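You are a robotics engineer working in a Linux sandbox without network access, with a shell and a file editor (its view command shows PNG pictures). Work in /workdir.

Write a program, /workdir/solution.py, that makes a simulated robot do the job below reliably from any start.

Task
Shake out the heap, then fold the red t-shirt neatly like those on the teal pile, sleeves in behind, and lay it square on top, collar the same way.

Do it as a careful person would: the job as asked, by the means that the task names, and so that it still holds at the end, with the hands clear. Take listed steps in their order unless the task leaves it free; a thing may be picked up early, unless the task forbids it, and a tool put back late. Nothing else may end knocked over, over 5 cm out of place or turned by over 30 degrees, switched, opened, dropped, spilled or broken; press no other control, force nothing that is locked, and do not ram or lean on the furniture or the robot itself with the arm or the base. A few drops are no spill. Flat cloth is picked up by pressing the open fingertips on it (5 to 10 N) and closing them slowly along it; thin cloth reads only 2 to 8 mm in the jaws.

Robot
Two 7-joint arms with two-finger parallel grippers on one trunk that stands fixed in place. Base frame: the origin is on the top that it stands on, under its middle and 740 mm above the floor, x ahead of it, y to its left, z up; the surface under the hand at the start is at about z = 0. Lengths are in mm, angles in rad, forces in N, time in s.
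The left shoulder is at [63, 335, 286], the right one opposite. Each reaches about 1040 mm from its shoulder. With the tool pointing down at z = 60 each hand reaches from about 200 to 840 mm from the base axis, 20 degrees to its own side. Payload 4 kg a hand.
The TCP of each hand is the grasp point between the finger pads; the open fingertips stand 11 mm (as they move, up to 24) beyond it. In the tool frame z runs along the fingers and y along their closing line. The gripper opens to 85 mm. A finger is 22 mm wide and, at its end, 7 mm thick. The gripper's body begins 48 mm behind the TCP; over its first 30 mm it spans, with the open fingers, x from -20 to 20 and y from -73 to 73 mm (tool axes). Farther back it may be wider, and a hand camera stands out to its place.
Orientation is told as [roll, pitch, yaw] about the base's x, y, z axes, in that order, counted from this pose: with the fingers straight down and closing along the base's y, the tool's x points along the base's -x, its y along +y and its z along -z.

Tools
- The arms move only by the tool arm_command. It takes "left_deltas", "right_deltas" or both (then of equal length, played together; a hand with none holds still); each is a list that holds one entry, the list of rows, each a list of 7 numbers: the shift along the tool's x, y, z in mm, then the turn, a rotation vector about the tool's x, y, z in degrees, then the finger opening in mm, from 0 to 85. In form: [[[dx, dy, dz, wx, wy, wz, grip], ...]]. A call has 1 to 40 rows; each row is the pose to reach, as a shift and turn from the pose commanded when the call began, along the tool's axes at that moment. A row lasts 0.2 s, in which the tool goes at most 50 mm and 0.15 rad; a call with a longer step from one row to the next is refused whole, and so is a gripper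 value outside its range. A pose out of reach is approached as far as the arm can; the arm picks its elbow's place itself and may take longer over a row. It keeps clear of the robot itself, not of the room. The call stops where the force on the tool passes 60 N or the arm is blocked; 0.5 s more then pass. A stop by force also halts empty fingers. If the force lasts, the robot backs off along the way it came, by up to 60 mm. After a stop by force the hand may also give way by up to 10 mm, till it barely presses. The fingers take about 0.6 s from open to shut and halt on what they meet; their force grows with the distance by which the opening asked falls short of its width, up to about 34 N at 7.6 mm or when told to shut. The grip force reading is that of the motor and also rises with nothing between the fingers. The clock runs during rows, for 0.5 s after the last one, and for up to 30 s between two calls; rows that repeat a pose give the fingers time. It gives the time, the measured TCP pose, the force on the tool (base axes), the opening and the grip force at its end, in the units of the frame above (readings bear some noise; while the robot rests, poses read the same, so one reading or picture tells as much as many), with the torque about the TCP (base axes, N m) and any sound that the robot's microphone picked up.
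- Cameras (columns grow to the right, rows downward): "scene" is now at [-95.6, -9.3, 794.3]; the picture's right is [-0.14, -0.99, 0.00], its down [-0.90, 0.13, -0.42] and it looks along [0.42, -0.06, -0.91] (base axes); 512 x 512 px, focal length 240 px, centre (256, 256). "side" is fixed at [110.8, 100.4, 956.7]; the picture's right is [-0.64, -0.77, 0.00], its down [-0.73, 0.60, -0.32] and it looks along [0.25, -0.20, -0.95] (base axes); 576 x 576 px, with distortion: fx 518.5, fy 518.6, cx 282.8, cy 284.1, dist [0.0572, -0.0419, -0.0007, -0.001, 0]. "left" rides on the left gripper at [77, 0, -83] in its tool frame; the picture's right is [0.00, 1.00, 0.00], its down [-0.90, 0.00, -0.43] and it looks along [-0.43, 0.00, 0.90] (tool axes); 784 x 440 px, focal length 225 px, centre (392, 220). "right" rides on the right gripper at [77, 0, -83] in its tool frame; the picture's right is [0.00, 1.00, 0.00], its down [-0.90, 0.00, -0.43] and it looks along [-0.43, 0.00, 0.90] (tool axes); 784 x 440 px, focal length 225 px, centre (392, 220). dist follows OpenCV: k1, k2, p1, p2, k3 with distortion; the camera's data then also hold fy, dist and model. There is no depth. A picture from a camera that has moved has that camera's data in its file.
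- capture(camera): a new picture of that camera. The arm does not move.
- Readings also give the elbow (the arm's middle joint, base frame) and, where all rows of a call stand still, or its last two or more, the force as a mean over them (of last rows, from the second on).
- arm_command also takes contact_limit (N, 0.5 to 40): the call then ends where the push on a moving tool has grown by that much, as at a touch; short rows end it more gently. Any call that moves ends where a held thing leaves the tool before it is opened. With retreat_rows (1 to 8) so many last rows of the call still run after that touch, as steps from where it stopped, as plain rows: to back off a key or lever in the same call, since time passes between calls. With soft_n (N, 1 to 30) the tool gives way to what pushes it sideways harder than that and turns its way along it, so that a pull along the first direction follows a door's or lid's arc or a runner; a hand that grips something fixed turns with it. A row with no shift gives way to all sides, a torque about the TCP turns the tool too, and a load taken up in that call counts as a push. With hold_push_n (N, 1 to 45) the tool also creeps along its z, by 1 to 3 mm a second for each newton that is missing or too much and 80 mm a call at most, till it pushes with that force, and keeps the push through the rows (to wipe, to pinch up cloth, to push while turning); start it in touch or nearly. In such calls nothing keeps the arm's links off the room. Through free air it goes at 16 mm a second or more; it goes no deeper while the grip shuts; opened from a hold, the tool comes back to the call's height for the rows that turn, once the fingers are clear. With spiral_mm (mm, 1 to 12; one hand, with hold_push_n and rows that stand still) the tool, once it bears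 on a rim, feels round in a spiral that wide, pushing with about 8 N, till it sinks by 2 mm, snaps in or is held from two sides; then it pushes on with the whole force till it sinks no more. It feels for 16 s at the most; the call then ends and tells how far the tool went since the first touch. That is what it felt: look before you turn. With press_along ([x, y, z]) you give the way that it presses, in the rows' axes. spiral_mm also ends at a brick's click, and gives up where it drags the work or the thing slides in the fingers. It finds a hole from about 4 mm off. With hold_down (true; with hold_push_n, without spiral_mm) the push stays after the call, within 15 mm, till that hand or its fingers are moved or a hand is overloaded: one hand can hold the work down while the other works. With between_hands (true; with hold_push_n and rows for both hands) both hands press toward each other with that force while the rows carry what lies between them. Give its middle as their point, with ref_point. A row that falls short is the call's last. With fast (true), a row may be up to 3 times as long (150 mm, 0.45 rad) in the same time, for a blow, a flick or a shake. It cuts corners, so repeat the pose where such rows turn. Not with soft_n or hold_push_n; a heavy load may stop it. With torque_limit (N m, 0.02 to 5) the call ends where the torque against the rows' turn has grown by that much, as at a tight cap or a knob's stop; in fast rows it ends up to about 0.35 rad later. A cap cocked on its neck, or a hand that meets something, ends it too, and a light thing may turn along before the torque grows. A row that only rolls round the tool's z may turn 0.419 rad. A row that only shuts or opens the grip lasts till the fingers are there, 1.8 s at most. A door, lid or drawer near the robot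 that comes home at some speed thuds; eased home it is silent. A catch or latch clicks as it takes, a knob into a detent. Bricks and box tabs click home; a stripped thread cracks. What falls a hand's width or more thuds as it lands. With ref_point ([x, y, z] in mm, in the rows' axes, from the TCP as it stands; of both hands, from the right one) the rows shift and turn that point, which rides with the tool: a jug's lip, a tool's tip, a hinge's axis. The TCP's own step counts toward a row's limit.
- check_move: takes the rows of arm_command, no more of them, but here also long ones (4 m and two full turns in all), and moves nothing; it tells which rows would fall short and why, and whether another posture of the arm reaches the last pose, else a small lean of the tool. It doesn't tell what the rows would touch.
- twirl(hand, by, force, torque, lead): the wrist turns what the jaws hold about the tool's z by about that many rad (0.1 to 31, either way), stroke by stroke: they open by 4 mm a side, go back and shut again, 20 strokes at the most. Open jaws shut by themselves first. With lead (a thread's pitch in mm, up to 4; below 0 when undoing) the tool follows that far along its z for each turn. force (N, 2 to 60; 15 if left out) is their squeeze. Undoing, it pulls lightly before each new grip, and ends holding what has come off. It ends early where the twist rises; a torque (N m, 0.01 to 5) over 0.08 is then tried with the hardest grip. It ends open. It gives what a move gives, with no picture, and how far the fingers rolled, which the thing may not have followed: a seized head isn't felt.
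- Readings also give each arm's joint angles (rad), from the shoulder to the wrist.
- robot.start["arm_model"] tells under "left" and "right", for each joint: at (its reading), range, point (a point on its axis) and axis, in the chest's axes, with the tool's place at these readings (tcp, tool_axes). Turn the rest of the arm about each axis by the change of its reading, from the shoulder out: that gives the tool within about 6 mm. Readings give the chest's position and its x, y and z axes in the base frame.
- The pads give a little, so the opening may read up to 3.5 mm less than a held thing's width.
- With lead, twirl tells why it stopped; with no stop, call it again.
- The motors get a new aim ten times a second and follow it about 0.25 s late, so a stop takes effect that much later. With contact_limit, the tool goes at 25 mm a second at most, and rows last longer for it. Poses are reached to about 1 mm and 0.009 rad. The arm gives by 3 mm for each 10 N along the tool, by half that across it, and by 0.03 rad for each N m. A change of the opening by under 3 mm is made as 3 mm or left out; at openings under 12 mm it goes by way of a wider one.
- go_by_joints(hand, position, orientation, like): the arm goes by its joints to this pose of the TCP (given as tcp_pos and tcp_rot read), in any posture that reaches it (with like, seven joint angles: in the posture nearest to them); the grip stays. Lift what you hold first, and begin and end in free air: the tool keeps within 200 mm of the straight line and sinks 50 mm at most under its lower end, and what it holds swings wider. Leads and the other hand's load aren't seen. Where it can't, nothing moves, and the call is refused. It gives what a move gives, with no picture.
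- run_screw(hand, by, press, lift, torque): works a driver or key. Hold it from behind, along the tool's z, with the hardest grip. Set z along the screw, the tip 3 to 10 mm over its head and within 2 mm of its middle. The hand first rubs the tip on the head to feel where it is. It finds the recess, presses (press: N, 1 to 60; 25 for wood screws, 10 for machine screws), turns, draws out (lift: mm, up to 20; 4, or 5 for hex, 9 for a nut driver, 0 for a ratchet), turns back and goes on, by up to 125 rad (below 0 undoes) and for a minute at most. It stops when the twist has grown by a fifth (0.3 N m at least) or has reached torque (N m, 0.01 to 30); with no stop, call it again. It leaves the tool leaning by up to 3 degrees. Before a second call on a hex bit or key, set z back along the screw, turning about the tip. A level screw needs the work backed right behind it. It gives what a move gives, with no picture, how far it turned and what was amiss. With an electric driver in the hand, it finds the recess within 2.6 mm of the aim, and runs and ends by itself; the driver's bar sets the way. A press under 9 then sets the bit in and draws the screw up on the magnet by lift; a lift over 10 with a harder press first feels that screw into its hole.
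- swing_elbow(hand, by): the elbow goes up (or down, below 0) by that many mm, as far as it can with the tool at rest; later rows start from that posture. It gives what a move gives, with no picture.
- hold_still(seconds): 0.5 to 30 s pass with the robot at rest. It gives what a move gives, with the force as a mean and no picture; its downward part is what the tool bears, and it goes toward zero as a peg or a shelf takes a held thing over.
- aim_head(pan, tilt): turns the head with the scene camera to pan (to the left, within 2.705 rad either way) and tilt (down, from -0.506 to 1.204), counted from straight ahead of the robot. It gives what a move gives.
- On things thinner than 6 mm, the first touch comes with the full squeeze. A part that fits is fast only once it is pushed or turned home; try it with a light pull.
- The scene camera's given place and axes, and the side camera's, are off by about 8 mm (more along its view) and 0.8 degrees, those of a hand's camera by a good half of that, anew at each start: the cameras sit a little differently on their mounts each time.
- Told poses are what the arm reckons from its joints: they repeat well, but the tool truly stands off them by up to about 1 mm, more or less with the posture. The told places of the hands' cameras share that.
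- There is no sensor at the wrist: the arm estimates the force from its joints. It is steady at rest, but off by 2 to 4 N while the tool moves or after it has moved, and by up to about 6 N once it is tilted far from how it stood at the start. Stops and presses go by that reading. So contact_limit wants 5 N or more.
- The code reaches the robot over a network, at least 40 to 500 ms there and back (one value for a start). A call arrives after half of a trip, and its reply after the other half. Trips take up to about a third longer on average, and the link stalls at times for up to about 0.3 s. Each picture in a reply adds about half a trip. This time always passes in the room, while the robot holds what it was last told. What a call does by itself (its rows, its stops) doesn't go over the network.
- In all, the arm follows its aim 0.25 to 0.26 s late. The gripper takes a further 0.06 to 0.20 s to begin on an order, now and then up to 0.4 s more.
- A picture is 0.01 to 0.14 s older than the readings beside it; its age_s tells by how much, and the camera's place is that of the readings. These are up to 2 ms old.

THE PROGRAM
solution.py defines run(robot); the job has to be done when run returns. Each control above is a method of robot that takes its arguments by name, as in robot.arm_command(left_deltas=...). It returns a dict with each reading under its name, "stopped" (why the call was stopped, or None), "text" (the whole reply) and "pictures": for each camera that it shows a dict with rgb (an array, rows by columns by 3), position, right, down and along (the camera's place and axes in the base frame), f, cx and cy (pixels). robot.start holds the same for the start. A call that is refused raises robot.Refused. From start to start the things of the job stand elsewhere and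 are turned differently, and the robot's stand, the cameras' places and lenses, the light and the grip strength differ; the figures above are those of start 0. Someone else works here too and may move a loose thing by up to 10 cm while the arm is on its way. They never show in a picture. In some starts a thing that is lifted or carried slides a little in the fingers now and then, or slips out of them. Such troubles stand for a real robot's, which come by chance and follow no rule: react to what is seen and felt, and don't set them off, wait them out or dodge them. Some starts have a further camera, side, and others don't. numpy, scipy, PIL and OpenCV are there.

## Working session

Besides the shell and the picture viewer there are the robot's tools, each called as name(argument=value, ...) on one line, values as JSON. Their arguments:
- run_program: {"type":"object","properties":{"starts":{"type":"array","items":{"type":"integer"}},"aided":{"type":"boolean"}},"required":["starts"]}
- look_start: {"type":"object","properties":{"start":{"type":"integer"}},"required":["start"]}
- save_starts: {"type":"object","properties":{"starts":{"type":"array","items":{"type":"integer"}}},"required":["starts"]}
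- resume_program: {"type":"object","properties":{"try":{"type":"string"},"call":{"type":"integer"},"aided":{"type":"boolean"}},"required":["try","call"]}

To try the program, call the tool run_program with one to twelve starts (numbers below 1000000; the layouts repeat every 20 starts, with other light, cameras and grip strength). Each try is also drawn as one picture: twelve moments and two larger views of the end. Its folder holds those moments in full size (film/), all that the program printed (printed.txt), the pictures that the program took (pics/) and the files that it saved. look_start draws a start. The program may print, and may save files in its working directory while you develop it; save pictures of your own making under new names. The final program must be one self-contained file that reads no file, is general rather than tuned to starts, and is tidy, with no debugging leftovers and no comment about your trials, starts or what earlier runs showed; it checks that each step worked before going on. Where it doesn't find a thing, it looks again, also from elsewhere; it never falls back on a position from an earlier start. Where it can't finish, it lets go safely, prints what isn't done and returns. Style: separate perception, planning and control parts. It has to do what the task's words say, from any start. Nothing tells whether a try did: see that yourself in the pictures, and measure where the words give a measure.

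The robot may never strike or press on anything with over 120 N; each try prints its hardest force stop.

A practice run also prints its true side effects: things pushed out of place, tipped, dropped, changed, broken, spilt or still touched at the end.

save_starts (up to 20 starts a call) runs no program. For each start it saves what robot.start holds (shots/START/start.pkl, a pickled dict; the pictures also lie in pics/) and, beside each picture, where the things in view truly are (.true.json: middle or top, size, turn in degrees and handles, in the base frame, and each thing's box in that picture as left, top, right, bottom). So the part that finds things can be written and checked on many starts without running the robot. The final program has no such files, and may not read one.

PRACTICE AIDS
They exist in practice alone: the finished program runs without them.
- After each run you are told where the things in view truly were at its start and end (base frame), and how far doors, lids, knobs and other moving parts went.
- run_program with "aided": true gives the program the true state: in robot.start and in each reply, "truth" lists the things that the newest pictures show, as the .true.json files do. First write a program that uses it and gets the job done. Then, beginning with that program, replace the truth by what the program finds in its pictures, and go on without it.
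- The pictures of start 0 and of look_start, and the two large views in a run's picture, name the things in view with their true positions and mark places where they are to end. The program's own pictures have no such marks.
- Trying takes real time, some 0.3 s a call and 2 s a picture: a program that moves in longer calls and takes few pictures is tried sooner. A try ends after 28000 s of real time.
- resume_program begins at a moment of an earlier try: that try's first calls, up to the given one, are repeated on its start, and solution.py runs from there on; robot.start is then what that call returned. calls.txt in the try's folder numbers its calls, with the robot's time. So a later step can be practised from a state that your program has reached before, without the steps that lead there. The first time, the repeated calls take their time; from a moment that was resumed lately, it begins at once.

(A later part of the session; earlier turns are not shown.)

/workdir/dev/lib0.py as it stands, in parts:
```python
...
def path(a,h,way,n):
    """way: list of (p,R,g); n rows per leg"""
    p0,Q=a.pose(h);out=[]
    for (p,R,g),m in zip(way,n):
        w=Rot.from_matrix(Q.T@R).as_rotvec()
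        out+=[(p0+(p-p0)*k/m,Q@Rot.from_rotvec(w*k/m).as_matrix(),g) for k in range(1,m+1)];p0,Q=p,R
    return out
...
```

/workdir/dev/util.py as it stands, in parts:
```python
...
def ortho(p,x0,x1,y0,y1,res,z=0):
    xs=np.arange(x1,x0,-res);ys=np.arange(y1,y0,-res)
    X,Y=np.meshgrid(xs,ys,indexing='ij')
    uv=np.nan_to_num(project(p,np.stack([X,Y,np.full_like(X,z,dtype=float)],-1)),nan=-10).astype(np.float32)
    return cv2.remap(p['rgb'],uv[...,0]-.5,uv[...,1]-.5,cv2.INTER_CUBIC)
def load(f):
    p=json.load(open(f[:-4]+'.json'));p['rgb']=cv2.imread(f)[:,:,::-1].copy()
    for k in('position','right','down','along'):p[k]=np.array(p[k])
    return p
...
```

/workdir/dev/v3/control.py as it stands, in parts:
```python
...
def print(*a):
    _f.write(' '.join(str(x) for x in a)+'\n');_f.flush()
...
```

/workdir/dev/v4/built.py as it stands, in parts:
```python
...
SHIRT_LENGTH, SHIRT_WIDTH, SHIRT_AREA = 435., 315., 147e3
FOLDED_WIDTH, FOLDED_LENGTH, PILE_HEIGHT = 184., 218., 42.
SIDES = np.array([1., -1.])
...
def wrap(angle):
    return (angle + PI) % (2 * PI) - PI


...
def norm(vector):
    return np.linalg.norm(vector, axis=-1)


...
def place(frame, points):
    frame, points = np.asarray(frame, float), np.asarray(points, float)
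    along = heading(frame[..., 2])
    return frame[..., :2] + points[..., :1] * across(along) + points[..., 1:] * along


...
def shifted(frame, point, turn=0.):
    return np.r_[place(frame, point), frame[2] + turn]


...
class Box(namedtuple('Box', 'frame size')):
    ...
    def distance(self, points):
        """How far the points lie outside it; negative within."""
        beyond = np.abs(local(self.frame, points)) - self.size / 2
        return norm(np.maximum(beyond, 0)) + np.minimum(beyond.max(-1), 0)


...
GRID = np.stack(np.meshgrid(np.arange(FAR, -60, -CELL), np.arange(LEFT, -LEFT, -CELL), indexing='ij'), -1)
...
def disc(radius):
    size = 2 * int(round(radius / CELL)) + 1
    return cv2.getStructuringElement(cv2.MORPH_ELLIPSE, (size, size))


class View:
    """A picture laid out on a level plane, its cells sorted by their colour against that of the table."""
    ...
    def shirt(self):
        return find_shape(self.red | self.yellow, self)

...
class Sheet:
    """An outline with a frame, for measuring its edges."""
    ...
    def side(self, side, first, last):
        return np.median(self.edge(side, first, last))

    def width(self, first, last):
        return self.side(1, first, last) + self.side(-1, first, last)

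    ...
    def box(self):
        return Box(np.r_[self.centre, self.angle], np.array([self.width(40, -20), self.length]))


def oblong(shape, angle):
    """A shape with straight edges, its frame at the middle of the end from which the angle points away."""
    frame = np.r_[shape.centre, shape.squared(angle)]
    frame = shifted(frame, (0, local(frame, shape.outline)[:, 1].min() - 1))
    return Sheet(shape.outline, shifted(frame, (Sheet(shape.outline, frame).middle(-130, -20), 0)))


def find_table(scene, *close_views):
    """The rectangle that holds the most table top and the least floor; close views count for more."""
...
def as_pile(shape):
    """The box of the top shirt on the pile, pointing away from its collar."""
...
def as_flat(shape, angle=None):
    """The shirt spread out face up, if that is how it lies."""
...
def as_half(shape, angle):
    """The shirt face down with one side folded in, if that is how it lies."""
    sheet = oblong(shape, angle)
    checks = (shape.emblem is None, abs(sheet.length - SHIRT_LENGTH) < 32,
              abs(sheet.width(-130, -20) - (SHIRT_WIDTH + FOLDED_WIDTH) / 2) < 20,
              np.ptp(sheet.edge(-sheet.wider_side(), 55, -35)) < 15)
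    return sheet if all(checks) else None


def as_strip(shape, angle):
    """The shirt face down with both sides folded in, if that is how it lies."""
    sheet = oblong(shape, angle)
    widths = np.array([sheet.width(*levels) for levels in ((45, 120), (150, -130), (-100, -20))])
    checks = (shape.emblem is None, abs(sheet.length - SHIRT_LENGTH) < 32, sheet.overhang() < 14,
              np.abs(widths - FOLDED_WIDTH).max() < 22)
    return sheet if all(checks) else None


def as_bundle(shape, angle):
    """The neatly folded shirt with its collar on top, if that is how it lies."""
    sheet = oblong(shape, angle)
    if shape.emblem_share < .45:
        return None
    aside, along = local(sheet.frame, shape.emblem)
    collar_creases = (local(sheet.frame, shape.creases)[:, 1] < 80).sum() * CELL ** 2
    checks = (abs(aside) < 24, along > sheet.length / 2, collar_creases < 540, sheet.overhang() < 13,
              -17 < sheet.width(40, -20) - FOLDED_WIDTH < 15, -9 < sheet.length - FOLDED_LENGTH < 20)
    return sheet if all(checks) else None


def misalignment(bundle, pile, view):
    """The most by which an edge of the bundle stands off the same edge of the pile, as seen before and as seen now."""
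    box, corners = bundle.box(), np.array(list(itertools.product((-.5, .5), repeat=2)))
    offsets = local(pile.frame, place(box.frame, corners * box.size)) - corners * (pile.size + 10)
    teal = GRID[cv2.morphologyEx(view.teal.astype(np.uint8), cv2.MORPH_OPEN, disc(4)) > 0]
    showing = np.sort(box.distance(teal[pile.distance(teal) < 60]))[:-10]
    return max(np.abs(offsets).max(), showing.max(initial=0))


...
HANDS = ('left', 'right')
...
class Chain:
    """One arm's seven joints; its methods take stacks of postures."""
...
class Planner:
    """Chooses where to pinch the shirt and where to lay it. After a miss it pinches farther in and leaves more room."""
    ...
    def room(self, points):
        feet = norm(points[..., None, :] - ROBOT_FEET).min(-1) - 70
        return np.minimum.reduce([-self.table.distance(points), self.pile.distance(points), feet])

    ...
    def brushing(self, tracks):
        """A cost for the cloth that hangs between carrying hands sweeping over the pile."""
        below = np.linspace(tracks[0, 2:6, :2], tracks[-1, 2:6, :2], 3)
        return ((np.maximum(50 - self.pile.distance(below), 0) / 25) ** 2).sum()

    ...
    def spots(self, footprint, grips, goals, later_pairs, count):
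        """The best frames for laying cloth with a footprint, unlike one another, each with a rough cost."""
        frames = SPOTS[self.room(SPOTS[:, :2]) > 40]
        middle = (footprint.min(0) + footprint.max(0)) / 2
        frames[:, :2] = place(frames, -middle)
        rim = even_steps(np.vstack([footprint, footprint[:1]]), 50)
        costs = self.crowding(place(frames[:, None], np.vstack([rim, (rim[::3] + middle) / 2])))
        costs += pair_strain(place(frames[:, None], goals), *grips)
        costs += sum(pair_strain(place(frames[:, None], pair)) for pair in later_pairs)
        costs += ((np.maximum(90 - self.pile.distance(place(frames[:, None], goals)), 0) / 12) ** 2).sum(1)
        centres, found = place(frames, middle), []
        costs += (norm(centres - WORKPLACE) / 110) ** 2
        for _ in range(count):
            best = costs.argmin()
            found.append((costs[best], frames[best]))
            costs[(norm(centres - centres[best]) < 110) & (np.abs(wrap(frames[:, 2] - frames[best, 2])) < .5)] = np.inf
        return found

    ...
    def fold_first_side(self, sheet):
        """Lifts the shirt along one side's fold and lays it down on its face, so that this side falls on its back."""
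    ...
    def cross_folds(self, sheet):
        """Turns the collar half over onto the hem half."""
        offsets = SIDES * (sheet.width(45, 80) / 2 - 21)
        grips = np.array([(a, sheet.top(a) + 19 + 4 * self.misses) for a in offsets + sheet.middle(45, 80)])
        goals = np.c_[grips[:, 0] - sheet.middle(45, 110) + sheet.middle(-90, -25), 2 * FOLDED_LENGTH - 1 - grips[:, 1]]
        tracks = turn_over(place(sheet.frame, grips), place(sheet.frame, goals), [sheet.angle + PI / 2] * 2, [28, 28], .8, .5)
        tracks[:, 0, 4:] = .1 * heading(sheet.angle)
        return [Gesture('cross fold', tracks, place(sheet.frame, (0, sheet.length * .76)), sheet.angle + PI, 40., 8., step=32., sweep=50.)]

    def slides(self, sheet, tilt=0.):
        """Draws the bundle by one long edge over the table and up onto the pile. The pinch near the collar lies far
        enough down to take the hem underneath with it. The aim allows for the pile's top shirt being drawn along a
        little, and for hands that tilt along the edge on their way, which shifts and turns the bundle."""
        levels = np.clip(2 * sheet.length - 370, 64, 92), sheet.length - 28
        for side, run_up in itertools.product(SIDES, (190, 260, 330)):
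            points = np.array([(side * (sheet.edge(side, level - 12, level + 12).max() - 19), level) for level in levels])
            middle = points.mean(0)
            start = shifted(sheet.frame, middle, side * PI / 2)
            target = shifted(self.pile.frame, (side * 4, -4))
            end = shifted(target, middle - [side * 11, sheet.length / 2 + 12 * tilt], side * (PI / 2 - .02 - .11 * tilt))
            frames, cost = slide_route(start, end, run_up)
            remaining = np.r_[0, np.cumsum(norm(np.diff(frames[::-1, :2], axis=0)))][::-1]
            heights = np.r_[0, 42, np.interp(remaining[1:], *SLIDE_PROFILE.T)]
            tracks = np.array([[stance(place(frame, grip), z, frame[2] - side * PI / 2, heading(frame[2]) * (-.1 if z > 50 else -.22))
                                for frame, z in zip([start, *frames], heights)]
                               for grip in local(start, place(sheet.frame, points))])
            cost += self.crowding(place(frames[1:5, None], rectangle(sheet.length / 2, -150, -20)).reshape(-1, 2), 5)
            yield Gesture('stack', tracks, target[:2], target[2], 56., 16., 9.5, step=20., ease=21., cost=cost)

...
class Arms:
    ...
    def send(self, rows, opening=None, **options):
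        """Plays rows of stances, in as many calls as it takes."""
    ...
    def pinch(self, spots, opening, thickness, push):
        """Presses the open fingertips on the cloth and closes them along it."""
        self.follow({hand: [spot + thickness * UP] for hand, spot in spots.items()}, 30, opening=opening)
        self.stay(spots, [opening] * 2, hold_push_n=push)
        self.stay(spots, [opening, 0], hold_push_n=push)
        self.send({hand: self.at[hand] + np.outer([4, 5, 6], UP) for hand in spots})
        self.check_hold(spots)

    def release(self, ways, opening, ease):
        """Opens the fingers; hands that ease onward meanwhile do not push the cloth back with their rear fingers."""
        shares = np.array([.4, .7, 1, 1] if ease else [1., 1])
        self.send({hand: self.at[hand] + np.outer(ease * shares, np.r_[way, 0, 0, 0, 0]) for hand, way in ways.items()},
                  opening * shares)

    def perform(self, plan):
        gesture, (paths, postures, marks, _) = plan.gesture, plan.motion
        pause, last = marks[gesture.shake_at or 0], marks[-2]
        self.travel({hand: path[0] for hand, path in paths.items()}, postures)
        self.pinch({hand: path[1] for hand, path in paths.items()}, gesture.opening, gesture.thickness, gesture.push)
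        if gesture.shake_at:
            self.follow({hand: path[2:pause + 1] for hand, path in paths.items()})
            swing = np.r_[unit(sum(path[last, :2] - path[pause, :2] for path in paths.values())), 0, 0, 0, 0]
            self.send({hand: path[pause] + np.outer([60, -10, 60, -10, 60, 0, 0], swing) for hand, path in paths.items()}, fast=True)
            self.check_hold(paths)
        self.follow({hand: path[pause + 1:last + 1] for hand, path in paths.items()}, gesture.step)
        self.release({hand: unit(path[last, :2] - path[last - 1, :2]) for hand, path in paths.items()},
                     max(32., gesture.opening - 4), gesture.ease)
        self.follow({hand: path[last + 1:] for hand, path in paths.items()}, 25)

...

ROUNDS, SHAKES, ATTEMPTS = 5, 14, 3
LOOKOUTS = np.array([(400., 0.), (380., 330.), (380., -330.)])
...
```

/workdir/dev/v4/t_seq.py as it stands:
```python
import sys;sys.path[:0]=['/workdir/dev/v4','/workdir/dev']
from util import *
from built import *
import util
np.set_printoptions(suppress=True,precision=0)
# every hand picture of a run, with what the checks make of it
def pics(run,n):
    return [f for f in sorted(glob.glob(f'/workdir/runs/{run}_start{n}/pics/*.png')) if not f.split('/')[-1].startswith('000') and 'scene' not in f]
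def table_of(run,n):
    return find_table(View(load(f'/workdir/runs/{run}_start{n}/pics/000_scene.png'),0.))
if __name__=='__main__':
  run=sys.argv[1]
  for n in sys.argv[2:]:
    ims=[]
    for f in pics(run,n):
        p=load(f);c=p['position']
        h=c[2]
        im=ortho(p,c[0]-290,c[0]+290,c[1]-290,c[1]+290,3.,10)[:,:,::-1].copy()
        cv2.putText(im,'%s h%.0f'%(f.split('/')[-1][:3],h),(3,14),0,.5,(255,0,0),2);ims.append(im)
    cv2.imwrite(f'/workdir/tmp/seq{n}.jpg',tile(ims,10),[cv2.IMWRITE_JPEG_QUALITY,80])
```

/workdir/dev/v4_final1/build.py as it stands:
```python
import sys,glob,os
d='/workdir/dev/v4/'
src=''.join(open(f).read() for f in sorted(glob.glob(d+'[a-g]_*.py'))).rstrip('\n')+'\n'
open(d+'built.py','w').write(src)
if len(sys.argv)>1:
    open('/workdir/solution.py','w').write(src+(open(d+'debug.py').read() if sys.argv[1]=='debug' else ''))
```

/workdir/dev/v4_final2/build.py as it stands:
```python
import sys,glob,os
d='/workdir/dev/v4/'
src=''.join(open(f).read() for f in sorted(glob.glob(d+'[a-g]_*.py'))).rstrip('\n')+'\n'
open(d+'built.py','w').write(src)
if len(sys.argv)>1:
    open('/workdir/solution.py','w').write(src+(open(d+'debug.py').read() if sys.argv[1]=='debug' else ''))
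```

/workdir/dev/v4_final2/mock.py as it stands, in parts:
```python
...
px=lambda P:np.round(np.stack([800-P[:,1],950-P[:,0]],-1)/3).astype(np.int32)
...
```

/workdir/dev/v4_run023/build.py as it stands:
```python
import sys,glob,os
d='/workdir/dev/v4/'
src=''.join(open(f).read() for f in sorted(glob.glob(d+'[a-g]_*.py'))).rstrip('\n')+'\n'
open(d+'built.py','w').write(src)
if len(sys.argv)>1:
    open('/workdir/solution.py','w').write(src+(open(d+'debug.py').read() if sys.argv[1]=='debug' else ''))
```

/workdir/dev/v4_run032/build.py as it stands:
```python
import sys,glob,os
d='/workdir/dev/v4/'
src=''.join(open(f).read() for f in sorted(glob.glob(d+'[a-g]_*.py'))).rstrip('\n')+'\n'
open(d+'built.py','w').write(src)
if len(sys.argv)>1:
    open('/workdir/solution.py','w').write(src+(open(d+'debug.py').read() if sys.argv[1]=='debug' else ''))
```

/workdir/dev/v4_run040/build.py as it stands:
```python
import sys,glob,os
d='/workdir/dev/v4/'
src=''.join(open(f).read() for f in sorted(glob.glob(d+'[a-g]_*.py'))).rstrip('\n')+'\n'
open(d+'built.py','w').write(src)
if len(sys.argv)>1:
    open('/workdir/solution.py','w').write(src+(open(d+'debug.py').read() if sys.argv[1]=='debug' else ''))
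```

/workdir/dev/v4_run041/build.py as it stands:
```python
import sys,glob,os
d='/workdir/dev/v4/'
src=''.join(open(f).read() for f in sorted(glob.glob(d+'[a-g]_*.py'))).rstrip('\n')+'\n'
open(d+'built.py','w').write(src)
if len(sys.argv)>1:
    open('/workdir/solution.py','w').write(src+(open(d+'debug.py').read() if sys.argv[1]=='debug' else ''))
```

```bash
cd /workdir/dev/v4; cat > t_show.py <<'E'
from t_seq import *
ims=[]
for run in('047','042'):
  T=eval(open(f'/workdir/tmp/true{run}.txt').read())
  for n,(x,y,yaw,red,neck) in T.items():
    f=pics(run,n)[-1];p=load(f);fr=np.array([x,y,np.radians(yaw-90)]);tab=table_of(run,n)
    v=View(p,57.,tab);sh=v.shirt();S=oblong(sh,fr[2]);b=S.box();P=Sheet(sh.outline,shifted(fr,(0,-114.5)))
    edges=np.array([P.side(1,40,-20)-94.5,P.side(-1,40,-20)-94.5,-P.rim[:,1].min(),P.length-229])
    out=[]
    for r in(0,2,4):
        m=cv2.morphologyEx(v.teal.astype(np.uint8),cv2.MORPH_OPEN,disc(r)) if r else v.teal
        t=GRID[m>0];d=b.distance(t);d=d[d<60]
        out.append('r%d n%4d show %2.0f'%(r,len(d),np.sort(d)[:-10].max(initial=0)))
    print(run,n,edges,*out,sep=' | ')
E
python3 t_show.py
```

```text
047 | 220 | [ 0. -2.  7. -9.] | r0 n  14 show  0 | r2 n   0 show  0 | r4 n   0 show  0
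047 | 221 | [ -7.   3.   5. -10.] | r0 n   0 show  0 | r2 n   0 show  0 | r4 n   0 show  0
047 | 225 | [ -4.  -5. -14.   4.] | r0 n   0 show  0 | r2 n   0 show  0 | r4 n   0 show  0
047 | 226 | [  9. -11.  -1.  -9.] | r0 n   0 show  0 | r2 n   0 show  0 | r4 n   0 show  0
047 | 228 | [ -7.   8.  -6. -11.] | r0 n   0 show  0 | r2 n   0 show  0 | r4 n   0 show  0
047 | 229 | [-10.  16. -10.   2.] | r0 n   0 show  0 | r2 n   0 show  0 | r4 n   0 show  0
047 | 230 | [-31.  27.   9.  -8.] | r0 n 322 show 13 | r2 n 308 show 13 | r4 n   0 show  0
047 | 231 | [  6. -10.  -4.   1.] | r0 n   0 show  0 | r2 n   0 show  0 | r4 n   0 show  0
047 | 233 | [ 9. -9. -7. -1.] | r0 n   0 show  0 | r2 n   0 show  0 | r4 n   0 show  0
047 | 237 | [ 12. -14.  -1.  -6.] | r0 n   0 show  0 | r2 n   0 show  0 | r4 n   0 show  0
047 | 238 | [-11.   6.   2.  -8.] | r0 n   0 show  0 | r2 n   0 show  0 | r4 n   0 show  0
042 | 201 | [-14.  10.  -6.  -6.] | r0 n   0 show  0 | r2 n   0 show  0 | r4 n   0 show  0
042 | 202 | [-3. -1. -0. -4.] | r0 n   0 show  0 | r2 n   0 show  0 | r4 n   0 show  0
042 | 203 | [-3. -2.  3. -3.] | r0 n   0 show  0 | r2 n   0 show  0 | r4 n   0 show  0
042 | 204 | [ 5. -2. -5. -1.] | r0 n   0 show  0 | r2 n   0 show  0 | r4 n   0 show  0
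042 | 207 | [-22.  22. -11.   9.] | r0 n   0 show  0 | r2 n   0 show  0 | r4 n   0 show  0
042 | 208 | [-17.   2.  -5.  -0.] | r0 n   0 show  0 | r2 n   0 show  0 | r4 n   0 show  0
042 | 209 | [-14.  12. -13.  -2.] | r0 n   5 show  0 | r2 n   0 show  0 | r4 n   0 show  0
042 | 213 | [-12.  -0. -17.   5.] | r0 n   2 show  0 | r2 n   0 show  0 | r4 n   0 show  0
042 | 214 | [-15.  -3. -21.   3.] | r0 n   0 show  0 | r2 n   0 show  0 | r4 n   0 show  0
042 | 215 | [10. -7. -7. -9.] | r0 n   0 show  0 | r2 n   0 show  0 | r4 n   0 show  0
042 | 216 | [-11.  -7.   3.  -3.] | r0 n   0 show  0 | r2 n   0 show  0 | r4 n   0 show  0
042 | 219 | [ -1.  -1. -13.  -0.] | r0 n  18 show  0 | r2 n  14 show  0 | r4 n   0 show  0
```

```bash
cd /workdir/dev/v4; python3 - <<'E'
import re
def sub(f,a,b):
    s=open(f).read();assert s.count(a)==1,(f,a,s.count(a));open(f,'w').write(s.replace(a,b))
sub('a_geometry.py','= 184., 218., 42.','= 180., 218., 42.')
sub('b_perception.py','-17 < sheet.width(40, -20) - FOLDED_WIDTH < 15, -9 < sheet.length - FOLDED_LENGTH < 20','-14 < sheet.width(40, -20) - FOLDED_WIDTH < 22, -11 < sheet.length - FOLDED_LENGTH < 23')
sub('b_perception.py','np.abs(widths - FOLDED_WIDTH).max() < 22)','np.abs(widths - FOLDED_WIDTH - 3).max() < 22)')
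sub('b_perception.py','abs(sheet.width(-130, -20) - (SHIRT_WIDTH + FOLDED_WIDTH) / 2) < 20','abs(sheet.width(-130, -20) - (SHIRT_WIDTH + FOLDED_WIDTH) / 2) < 21')
sub('b_perception.py','''as seen before and as seen now."""''','''as seen before and as seen now.
    Seen from above, the bundle hides the first centimetre of what sticks out below it."""''')
sub('b_perception.py','cv2.MORPH_OPEN, disc(4)) > 0]','cv2.MORPH_OPEN, disc(2)) > 0]')
sub('b_perception.py','showing.max(initial=0))','showing.max(initial=0) + 10)')
sub('d_gestures.py','2 * FOLDED_LENGTH - 1 - grips','2 * FOLDED_LENGTH - 4 - grips')
sub('d_gestures.py','ease=21.','ease=19.')
sub('d_gestures.py','''        costs += ((np.maximum(90 - self.pile.distance(place(frames[:, None], goals)), 0) / 12) ** 2).sum(1)
''','''        apart = self.pile.distance(place(frames[:, None], np.linspace(*goals, 11)))
        costs += ((np.maximum(90 - apart[:, [0, -1]], 0) / 12) ** 2).sum(1) + (np.maximum(30 - apart.min(1), 0) / 3) ** 2
''')
s=open('e_control.py').read()
a=s.index('    def release(');b=s.index('    def perform(')
s=s[:a]+'''    def release(self, ways, opening, ease):
        """Opens the fingers. Hands that ease onward after each stage of that do not push the cloth back with their rear
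        fingers; they stand still while the fingers move, so that no cloth is drawn along in the pinch."""
        opened = np.repeat([.3, .55, .8, 1] if ease else [1.], 2)
        moved = ease * np.r_[0, opened[:-1]]
        self.send({hand: self.at[hand] + np.outer(moved, np.r_[way, 0, 0, 0, 0]) for hand, way in ways.items()}, opening * opened)

'''+s[b:]
open('e_control.py','w').write(s)
sub('f_task.py','ROUNDS, SHAKES, ATTEMPTS = 5, 14, 3','ROUNDS, SHAKES, ATTEMPTS = 6, 14, 3')
E
cp built.py /workdir/tmp/built2.py; python3 build.py; ls /workdir/shots | head -30 | tr '\n' ' '
cat > t_spot.py <<'E'
from t_seq import *
import importlib,time
M=importlib.import_module(sys.argv[1]) if sys.argv[1]=='built' else (sys.path.insert(0,'/workdir/tmp') or importlib.import_module('built2'))
st=pickle.load(open('/workdir/shots/2/start.pkl','rb'));chains={h:M.Chain(h,st) for h in HANDS}
for n,ks in((222,('130','407','511','650','742')),):
    fs=pics('047',n);scene=View(load(f'/workdir/runs/047_start{n}/pics/000_scene.png'),0.);t0=find_table(scene)
    pile=as_pile(View(load(fs[0]),30.,t0).pile());tab=find_table(scene,View(load(fs[1]),4.,t0));pl=M.Planner(chains,tab,pile)
    for k in ks:
        p=load(glob.glob(f'/workdir/runs/047_start{n}/pics/{k}_*.png')[0]);S=as_flat(View(p,4.,tab).shirt())
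        P=pl.fold_first_side(S);g=P.gesture;line=np.linspace(*g.tracks[:,-1,:2],21)
        print(sys.argv[1],n,k,'cost %.0f motion %.0f'%(P.cost,P.motion.cost),g.centre,'angle %.0f'%np.degrees(g.angle),'apart %.0f'%pile.distance(line).min(),flush=True)
E
(OMP_NUM_THREADS=1 timeout 280 python3 t_spot.py old > /workdir/tmp/old.txt 2>&1 &); OMP_NUM_THREADS=1 timeout 280 python3 t_spot.py built; sleep 5; cat /workdir/tmp/old.txt
```

```text
0 1 10 11 12 13 14 15 16 17 18 19 2 3 4 5 6 7 8 9 built 222 130 cost 73 motion 65 [360.  45.] angle 0 apart 37
built 222 407 cost 78 motion 16 [331. 151.] angle 315 apart 314
built 222 511 cost 74 motion 66 [360.  45.] angle 0 apart 37
built 222 650 cost 34 motion 16 [368.  27.] angle 30 apart 26
built 222 742 cost 71 motion 15 [331. 151.] angle 315 apart 315
old 222 130 cost 77 motion 69 [360.  46.] angle 0 apart 36
old 222 407 cost 104 motion 50 [460. -14.] angle 180 apart -13
old 222 511 cost 79 motion 70 [360.  46.] angle 0 apart 36
old 222 650 cost 35 motion 17 [367.  28.] angle 30 apart 25
old 222 742 cost 93 motion 46 [460. -14.] angle 180 apart -15
```

```bash
cd /workdir/dev/v4; cat > t_spot2.py <<'E'
from t_seq import *
st=pickle.load(open('/workdir/shots/2/start.pkl','rb'));chains={h:Chain(h,st) for h in HANDS}
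n=222;fs=pics('047',n);sp=load(f'/workdir/runs/047_start{n}/pics/000_scene.png');scene=View(sp,0.);t0=find_table(scene)
pile=as_pile(View(load(fs[0]),30.,t0).pile());tab=find_table(scene,View(load(fs[1]),4.,t0));pl=Planner(chains,tab,pile)
p=load(glob.glob(f'/workdir/runs/047_start{n}/pics/407_*.png')[0]);S=as_flat(View(p,4.,tab).shirt())
seen=[];old=pl.later_steps
pl.later_steps=lambda fr,fp:(seen.append((fr,fp)),old(fr,fp))[1]
P=pl.fold_first_side(S);g=P.gesture
fr,fp=min(seen,key=lambda s:abs(wrap(s[0][2]-g.angle))*300+norm(place(s[0],(0,217))-g.centre))
print('room',pl.room(place(fr,fp)),'brush',pl.brushing(g.tracks),'gcost',g.cost)
print('later',[round(x.cost) if x else None for x in map(pl.cheapest,old(fr,fp))])
im=ortho(sp,-60,900,-760,760,2.,0)[:,:,::-1].copy();px=lambda P:np.c_[(760-P[:,1])/2,(900-P[:,0])/2].astype(np.int32)
cs=np.array([(-.5,-.5),(-.5,.5),(.5,.5),(.5,-.5)])
for poly,c in((place(fr,fp),(0,255,0)),(place(tab.frame,cs*tab.size),(255,0,0)),(place(pile.frame,cs*pile.size),(0,255,255)),(place(S.frame,S.rim),(0,0,255))):cv2.polylines(im,[px(poly)],True,c,1)
for t in g.tracks:cv2.polylines(im,[px(t[:,:2])],False,(255,0,255),1)
cv2.imwrite('/workdir/tmp/o.jpg',im)
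E
rm -f /workdir/tmp/o.jpg; python3 build.py final; (for i in 8 13; do OMP_NUM_THREADS=1 timeout 200 python3 mock.py $i 2>&1 | tail -5; done > /workdir/tmp/m.txt &) ; OMP_NUM_THREADS=1 python3 t_spot2.py;  OMP_NUM_THREADS=1 timeout 200 python3 mock.py 6 2>&1 | tail -5; sleep 20; cat /workdir/tmp/m.txt
```

```text
room [ 16.  16.  83. 164. 119.  66.  72.] brush 0.0 gcost 61.68608833703763
later [61, 1, 63]
first side   cpu 17.6 cost    21 motion    15 hands lr         centre [496. -86.] angle -165 rows 54 joints 2
second side  cpu  0.5 cost     0 motion     0 hands rl         centre [489. -60.] angle -165 rows 27 joints 2
cross fold   cpu  0.6 cost    12 motion    12 hands rl         centre [372. -57.] angle   15 rows 41 joints 2
stack        cpu  5.5 cost    16 motion    15 hands rl         centre [337. 447.] angle   -4 rows 61 joints 2
The red t-shirt lies folded on the pile.
first side   cpu 17.7 cost    60 motion    23 hands rl         centre [407.   8.] angle   60 rows 67 joints 3
second side  cpu  0.6 cost     5 motion     1 hands rl         centre [384.  21.] angle   60 rows 26 joints 2
cross fold   cpu  0.7 cost    19 motion    19 hands rl         centre [410. 134.] angle -120 rows 41 joints 2
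stack        cpu  5.5 cost    45 motion     8 hands lr         centre [ 464. -316.] angle -116 rows 60 joints 2
The red t-shirt lies folded on the pile.
```

View /workdir/tmp/o.jpg

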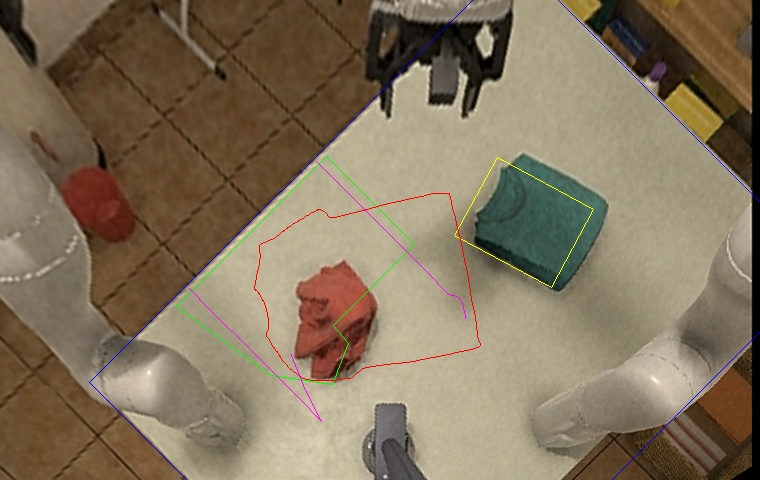

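```bash
cd /workdir/dev/v4; sleep 15; tail -3 /workdir/tmp/m.txt; python3 build.py final; grep -nE 'open\(|exec\(|/workdir|truth|pickle' /workdir/solution.py; echo grep done; md5sum /workdir/solution.py; rm -rf ../v4_final3; cp -r ../v4 ../v4_final3; diff /workdir/runs/047_start220/solution.py /workdir/solution.py | grep '^>' | cut -c1-170
```

```text
cross fold   cpu  0.9 cost    45 motion    45 hands lr         centre [488. -82.] angle  165 rows 42 joints 2
stack        cpu  6.8 cost    18 motion    14 hands rl         centre [ 298. -423.] angle  171 rows 53 joints 2
The red t-shirt lies folded on the pile.
grep done
fd4caf8ce9556c03bbaf89f7b03b2fda  /workdir/solution.py
> FOLDED_WIDTH, FOLDED_LENGTH, PILE_HEIGHT = 180., 218., 42.
>               abs(sheet.width(-130, -20) - (SHIRT_WIDTH + FOLDED_WIDTH) / 2) < 21,
>               np.abs(widths - FOLDED_WIDTH - 3).max() < 22)
>               -14 < sheet.width(40, -20) - FOLDED_WIDTH < 22, -11 < sheet.length - FOLDED_LENGTH < 23)
>     """The most by which an edge of the bundle stands off the same edge of the pile, as seen before and as seen now.
>     Seen from above, the bundle hides the first centimetre of what sticks out below it."""
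>     teal = GRID[cv2.morphologyEx(view.teal.astype(np.uint8), cv2.MORPH_OPEN, disc(2)) > 0]
>     return max(np.abs(offsets).max(), showing.max(initial=0) + 10)
>         apart = self.pile.distance(place(frames[:, None], np.linspace(*goals, 11)))
>         costs += ((np.maximum(90 - apart[:, [0, -1]], 0) / 12) ** 2).sum(1) + (np.maximum(30 - apart.min(1), 0) / 3) ** 2
>         goals = np.c_[grips[:, 0] - sheet.middle(45, 110) + sheet.middle(-90, -25), 2 * FOLDED_LENGTH - 4 - grips[:, 1]]
>             yield Gesture('stack', tracks, target[:2], target[2], 56., 16., 9.5, step=20., ease=19., cost=cost)
>         """Opens the fingers. Hands that ease onward after each stage of that do not push the cloth back with their rear
>         fingers; they stand still while the fingers move, so that no cloth is drawn along in the pinch."""
>         opened = np.repeat([.3, .55, .8, 1] if ease else [1.], 2)
>         moved = ease * np.r_[0, opened[:-1]]
>         self.send({hand: self.at[hand] + np.outer(moved, np.r_[way, 0, 0, 0, 0]) for hand, way in ways.items()}, opening * opened)
> ROUNDS, SHAKES, ATTEMPTS = 6, 14, 3
```

run_program(starts=[240,241,242,245,246,248,249,250,251,254])

```text
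start 240: the program ran to its end; ended at 1282 s after 398 calls; force stops 0; side effects: none; picture: runs/048_start240/film.png
truly, at the start (base frame, mm): small red t-shirt middle [196.0, -40.0, 33.0], its own corners (two of the hem, then the upper outer ends) [[121.0, -44.0, 2.0], [182.0, -39.0, 2.0], [236.0, -142.0, 1.0], [141.0, 30.0, 1.0]], the middle of its top edge [279.0, -53.0, 9.0], 19% lying open
truly, at the end (base frame, mm): small red t-shirt middle [339.0, 470.0, 54.0], its own corners (two of the hem, then the upper outer ends) [[262.0, 406.0, 49.0], [253.0, 487.0, 53.0], [313.0, 481.0, 49.0], [295.0, 501.0, 56.0]], the middle of its top edge [233.0, 463.0, 49.0], 28% lying open; folded teal t-shirt middle [341.0, 460.0, 31.0], turned 103.0 degrees; folded teal t-shirt middle [343.0, 449.0, 10.0], turned 101.0 degrees
Starting over: a fold did not come out neat.
Starting over: the shirt did not stay neat and square.
The red t-shirt lies folded on the pile.

start 241: the program ran to its end; ended at 482 s after 151 calls; force stops 0; side effects: none; picture: runs/048_start241/film.png
truly, at the start (base frame, mm): small red t-shirt middle [454.0, 90.0, 33.0], its own corners (two of the hem, then the upper outer ends) [[530.0, 94.0, 2.0], [468.0, 89.0, 2.0], [414.0, 192.0, 1.0], [509.0, 20.0, 1.0]], the middle of its top edge [371.0, 103.0, 9.0], 19% lying open; folded teal t-shirt middle [298.0, -350.0, 31.0], turned -110.0 degrees; folded teal t-shirt middle [296.0, -344.0, 10.0], turned -112.0 degrees
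truly, at the end (base frame, mm): small red t-shirt middle [297.0, -350.0, 55.0], its own corners (two of the hem, then the upper outer ends) [[378.0, -341.0, 50.0], [358.0, -404.0, 48.0], [362.0, -329.0, 64.0], [349.0, -343.0, 50.0]], the middle of its top edge [404.0, -387.0, 43.0], 29% lying open; folded teal t-shirt middle [298.0, -350.0, 31.0], turned -110.0 degrees; folded teal t-shirt middle [296.0, -344.0, 10.0], turned -112.0 degrees
Letting go (cross fold): the fingers hold no cloth.
The red t-shirt lies folded on the pile.

start 242: the program ran to its end; ended at 431 s after 152 calls; force stops 0; side effects: none; picture: runs/048_start242/film.png
truly, at the start (base frame, mm): small red t-shirt middle [258.0, 102.0, 33.0], its own corners (two of the hem, then the upper outer ends) [[308.0, 158.0, 2.0], [268.0, 111.0, 2.0], [156.0, 146.0, 1.0], [345.0, 91.0, 1.0]], the middle of its top edge [189.0, 52.0, 9.0], 19% lying open; folded teal t-shirt middle [449.0, -285.0, 31.0], turned -29.0 degrees; folded teal t-shirt middle [442.0, -281.0, 10.0], turned -31.0 degrees
truly, at the end (base frame, mm): small red t-shirt middle [463.0, -292.0, 55.0], its own corners (two of the hem, then the upper outer ends) [[484.0, -215.0, 49.0], [552.0, -272.0, 50.0], [534.0, -265.0, 47.0], [449.0, -258.0, 52.0]], the middle of its top edge [524.0, -201.0, 44.0], 28% lying open; folded teal t-shirt middle [449.0, -286.0, 31.0], turned -29.0 degrees; folded teal t-shirt middle [442.0, -281.0, 10.0], turned -31.0 degrees
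The red t-shirt lies folded on the pile.

start 245: the program ran to its end; ended at 329 s after 108 calls; force stops 0; side effects: none; picture: runs/048_start245/film.png
truly, at the start (base frame, mm): small red t-shirt middle [196.0, -40.0, 33.0], its own corners (two of the hem, then the upper outer ends) [[121.0, -44.0, 2.0], [182.0, -39.0, 2.0], [236.0, -142.0, 1.0], [141.0, 30.0, 1.0]], the middle of its top edge [279.0, -53.0, 9.0], 19% lying open
truly, at the end (base frame, mm): small red t-shirt middle [355.0, 423.0, 55.0], its own corners (two of the hem, then the upper outer ends) [[277.0, 426.0, 50.0], [315.0, 485.0, 47.0], [304.0, 389.0, 62.0], [307.0, 363.0, 59.0]], the middle of its top edge [256.0, 472.0, 49.0], 27% lying open; folded teal t-shirt middle [343.0, 419.0, 31.0], turned 72.0 degrees; folded teal t-shirt middle [344.0, 414.0, 10.0], turned 69.0 degrees
The red t-shirt lies folded on the pile.

start 246: the program ran to its end; ended at 328 s after 108 calls; force stops 0; side effects: none; picture: runs/048_start246/film.png
truly, at the start (base frame, mm): small red t-shirt middle [184.0, -60.0, 33.0], its own corners (two of the hem, then the upper outer ends) [[259.0, -56.0, 2.0], [198.0, -61.0, 2.0], [144.0, 42.0, 1.0], [239.0, -130.0, 1.0]], the middle of its top edge [101.0, -47.0, 9.0], 20% lying open
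truly, at the end (base frame, mm): small red t-shirt middle [347.0, 450.0, 54.0], its own corners (two of the hem, then the upper outer ends) [[274.0, 433.0, 55.0], [283.0, 495.0, 52.0], [304.0, 404.0, 72.0], [312.0, 379.0, 55.0]], the middle of its top edge [234.0, 465.0, 43.0], 27% lying open; folded teal t-shirt middle [341.0, 445.0, 31.0], turned 86.0 degrees; folded teal t-shirt middle [343.0, 445.0, 10.0], turned 83.0 degrees
The red t-shirt lies folded on the pile.

start 248: the program ran to its end; ended at 565 s after 190 calls; force stops 0; side effects: none; picture: runs/048_start248/film.png
truly, at the start (base frame, mm): small red t-shirt middle [258.0, 102.0, 33.0], its own corners (two of the hem, then the upper outer ends) [[308.0, 158.0, 2.0], [268.0, 111.0, 2.0], [156.0, 146.0, 1.0], [345.0, 91.0, 1.0]], the middle of its top edge [189.0, 52.0, 9.0], 19% lying open; folded teal t-shirt middle [459.0, -317.0, 31.0], turned -26.0 degrees; folded teal t-shirt middle [453.0, -315.0, 10.0], turned -29.0 degrees
truly, at the end (base frame, mm): small red t-shirt middle [459.0, -311.0, 53.0], its own corners (two of the hem, then the upper outer ends) [[435.0, -235.0, 50.0], [523.0, -273.0, 48.0], [466.0, -253.0, 54.0], [413.0, -239.0, 51.0]], the middle of its top edge [517.0, -210.0, 26.0], 31% lying open; folded teal t-shirt middle [470.0, -325.0, 31.0], turned -27.0 degrees; folded teal t-shirt middle [455.0, -316.0, 10.0], turned -29.0 degrees
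The red t-shirt lies folded on the pile.

start 249: the program ran to its end; ended at 528 s after 154 calls; force stops 0; side effects: none; picture: runs/048_start249/film.png
truly, at the start (base frame, mm): small red t-shirt middle [252.0, 54.0, 33.0], its own corners (two of the hem, then the upper outer ends) [[201.0, -2.0, 2.0], [241.0, 45.0, 2.0], [353.0, 10.0, 1.0], [164.0, 64.0, 1.0]], the middle of its top edge [320.0, 104.0, 9.0], 20% lying open; folded teal t-shirt middle [488.0, -411.0, 31.0], turned -35.0 degrees; folded teal t-shirt middle [481.0, -405.0, 10.0], turned -37.0 degrees
truly, at the end (base frame, mm): small red t-shirt middle [494.0, -420.0, 54.0], its own corners (two of the hem, then the upper outer ends) [[508.0, -350.0, 48.0], [573.0, -389.0, 51.0], [519.0, -381.0, 46.0], [503.0, -405.0, 56.0]], the middle of its top edge [573.0, -335.0, 43.0], 29% lying open; folded teal t-shirt middle [497.0, -418.0, 31.0], turned -33.0 degrees; folded teal t-shirt middle [482.0, -406.0, 10.0], turned -37.0 degrees
The red t-shirt lies folded on the pile.

start 250: the program ran to its end; ended at 435 s after 140 calls; force stops 0; side effects: none; picture: runs/048_start250/film.png
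truly, at the start (base frame, mm): small red t-shirt middle [196.0, -40.0, 33.0], its own corners (two of the hem, then the upper outer ends) [[121.0, -44.0, 2.0], [182.0, -39.0, 2.0], [236.0, -142.0, 1.0], [141.0, 30.0, 1.0]], the middle of its top edge [279.0, -53.0, 9.0], 19% lying open; folded teal t-shirt middle [356.0, 338.0, 31.0], turned 70.0 degrees; folded teal t-shirt middle [358.0, 331.0, 10.0], turned 67.0 degrees
truly, at the end (base frame, mm): small red t-shirt middle [374.0, 334.0, 55.0], its own corners (two of the hem, then the upper outer ends) [[306.0, 332.0, 49.0], [317.0, 390.0, 48.0], [318.0, 329.0, 68.0], [321.0, 308.0, 51.0]], the middle of its top edge [265.0, 371.0, 44.0], 28% lying open; folded teal t-shirt middle [356.0, 338.0, 31.0], turned 70.0 degrees; folded teal t-shirt middle [358.0, 331.0, 10.0], turned 67.0 degrees
The red t-shirt lies folded on the pile.

start 251: the program ran to its end; ended at 782 s after 274 calls; force stops 0; side effects: none; picture: runs/048_start251/film.png
truly, at the start (base frame, mm): small red t-shirt middle [258.0, 102.0, 33.0], its own corners (two of the hem, then the upper outer ends) [[308.0, 158.0, 2.0], [268.0, 111.0, 2.0], [156.0, 146.0, 1.0], [345.0, 91.0, 1.0]], the middle of its top edge [189.0, 52.0, 9.0], 19% lying open; folded teal t-shirt middle [440.0, -305.0, 31.0], turned -33.0 degrees; folded teal t-shirt middle [433.0, -299.0, 10.0], turned -36.0 degrees
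truly, at the end (base frame, mm): small red t-shirt middle [441.0, -329.0, 53.0], its own corners (two of the hem, then the upper outer ends) [[453.0, -245.0, 48.0], [516.0, -300.0, 51.0], [457.0, -273.0, 48.0], [503.0, -306.0, 57.0]], the middle of its top edge [511.0, -227.0, 43.0], 30% lying open; folded teal t-shirt middle [440.0, -305.0, 31.0], turned -33.0 degrees; folded teal t-shirt middle [433.0, -299.0, 10.0], turned -36.0 degrees
Starting over: the shirt did not stay neat and square.
The red t-shirt lies folded on the pile.

start 254: the program ran to its end; ended at 889 s after 312 calls; force stops 0; side effects: none; picture: runs/048_start254/film.png
truly, at the start (base frame, mm): small red t-shirt middle [184.0, -60.0, 33.0], its own corners (two of the hem, then the upper outer ends) [[259.0, -56.0, 2.0], [198.0, -61.0, 2.0], [144.0, 42.0, 1.0], [239.0, -130.0, 1.0]], the middle of its top edge [101.0, -47.0, 9.0], 20% lying open; folded teal t-shirt middle [347.0, 346.0, 31.0], turned 64.0 degrees; folded teal t-shirt middle [349.0, 337.0, 10.0], turned 61.0 degrees
truly, at the end (base frame, mm): small red t-shirt middle [352.0, 339.0, 54.0], its own corners (two of the hem, then the upper outer ends) [[261.0, 348.0, 55.0], [295.0, 407.0, 51.0], [291.0, 308.0, 57.0], [305.0, 350.0, 47.0]], the middle of its top edge [250.0, 392.0, 43.0], 27% lying open; folded teal t-shirt middle [351.0, 353.0, 31.0], turned 64.0 degrees; folded teal t-shirt middle [349.0, 338.0, 10.0], turned 61.0 degrees
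Starting over: a fold did not come out neat.
The red t-shirt lies folded on the pile.
```

```bash
cd /workdir/dev/v4; md5sum /workdir/solution.py /workdir/runs/048_start240/solution.py; cat > /workdir/tmp/true048.txt <<'E'
{240:(341,460,103,(339,470),(233,463)),241:(298,-350,-110,(297,-350),(404,-387)),242:(449,-286,-29,(463,-292),(524,-201)),245:(343,419,72,(355,423),(256,472)),246:(341,445,86,(347,450),(234,465)),248:(470,-325,-27,(459,-311),(517,-210)),249:(497,-418,-33,(494,-420),(573,-335)),250:(356,338,70,(374,334),(265,371)),251:(440,-305,-33,(441,-329),(511,-227)),254:(351,353,64,(352,339),(250,392))}
E
rm -f /workdir/tmp/o.jpg; python3 verify.py 048
```

```text
fd4caf8ce9556c03bbaf89f7b03b2fda  /workdir/solution.py
fd4caf8ce9556c03bbaf89f7b03b2fda  /workdir/runs/048_start240/solution.py
240 size [189. 210.] edges out(+)/in(-) [  9.  -9.  -3. -17.] worst corner 18 turn 1 deg sticks out 4 | true middle [10.  0.] true neck [  27. -105.]
241 size [182. 224.] edges out(+)/in(-) [-4. -3.  2. -8.] worst corner 8 turn -0 deg sticks out 9 | true middle [0. 1.] true neck [  -1. -112.]
242 size [184. 214.] edges out(+)/in(-) [ 12. -18.  -3. -15.] worst corner 20 turn -1 deg sticks out 7 | true middle [15. -2.] true neck [  24. -111.]
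245 size [179. 226.] edges out(+)/in(-) [  5. -15.  -4.   1.] worst corner 21 turn -3 deg sticks out 1 | true middle [ 8. 10.] true neck [ 24. -99.]
246 size [180. 220.] edges out(+)/in(-) [  5. -14.  -6.  -4.] worst corner 16 turn -1 deg sticks out 3 | true middle [5. 6.] true neck [  12. -108.]
248 size [192. 225.] edges out(+)/in(-) [ -7.  11.  20. -26.] worst corner 27 turn -1 deg sticks out 3 | true middle [-16.  -7.] true neck [ -10. -124.]
249 size [190. 220.] edges out(+)/in(-) [-1.  2. -2. -7.] worst corner 9 turn -1 deg sticks out 4 | true middle [-1.  3.] true neck [  19. -111.]
250 size [178. 223.] edges out(+)/in(-) [  3. -14. -15.  12.] worst corner 21 turn 3 deg sticks out 9 | true middle [ 2. 18.] true neck [ -0. -97.]
251 size [191. 237.] edges out(+)/in(-) [ 22. -21.  -3.  12.] worst corner 24 turn 1 deg sticks out 7 | true middle [14. 20.] true neck [  17. -104.]
254 size [170. 212.] edges out(+)/in(-) [-19.  -0.  -4. -13.] worst corner 20 turn 1 deg sticks out 3 | true middle [-12.   7.] true neck [  -9. -108.]
```

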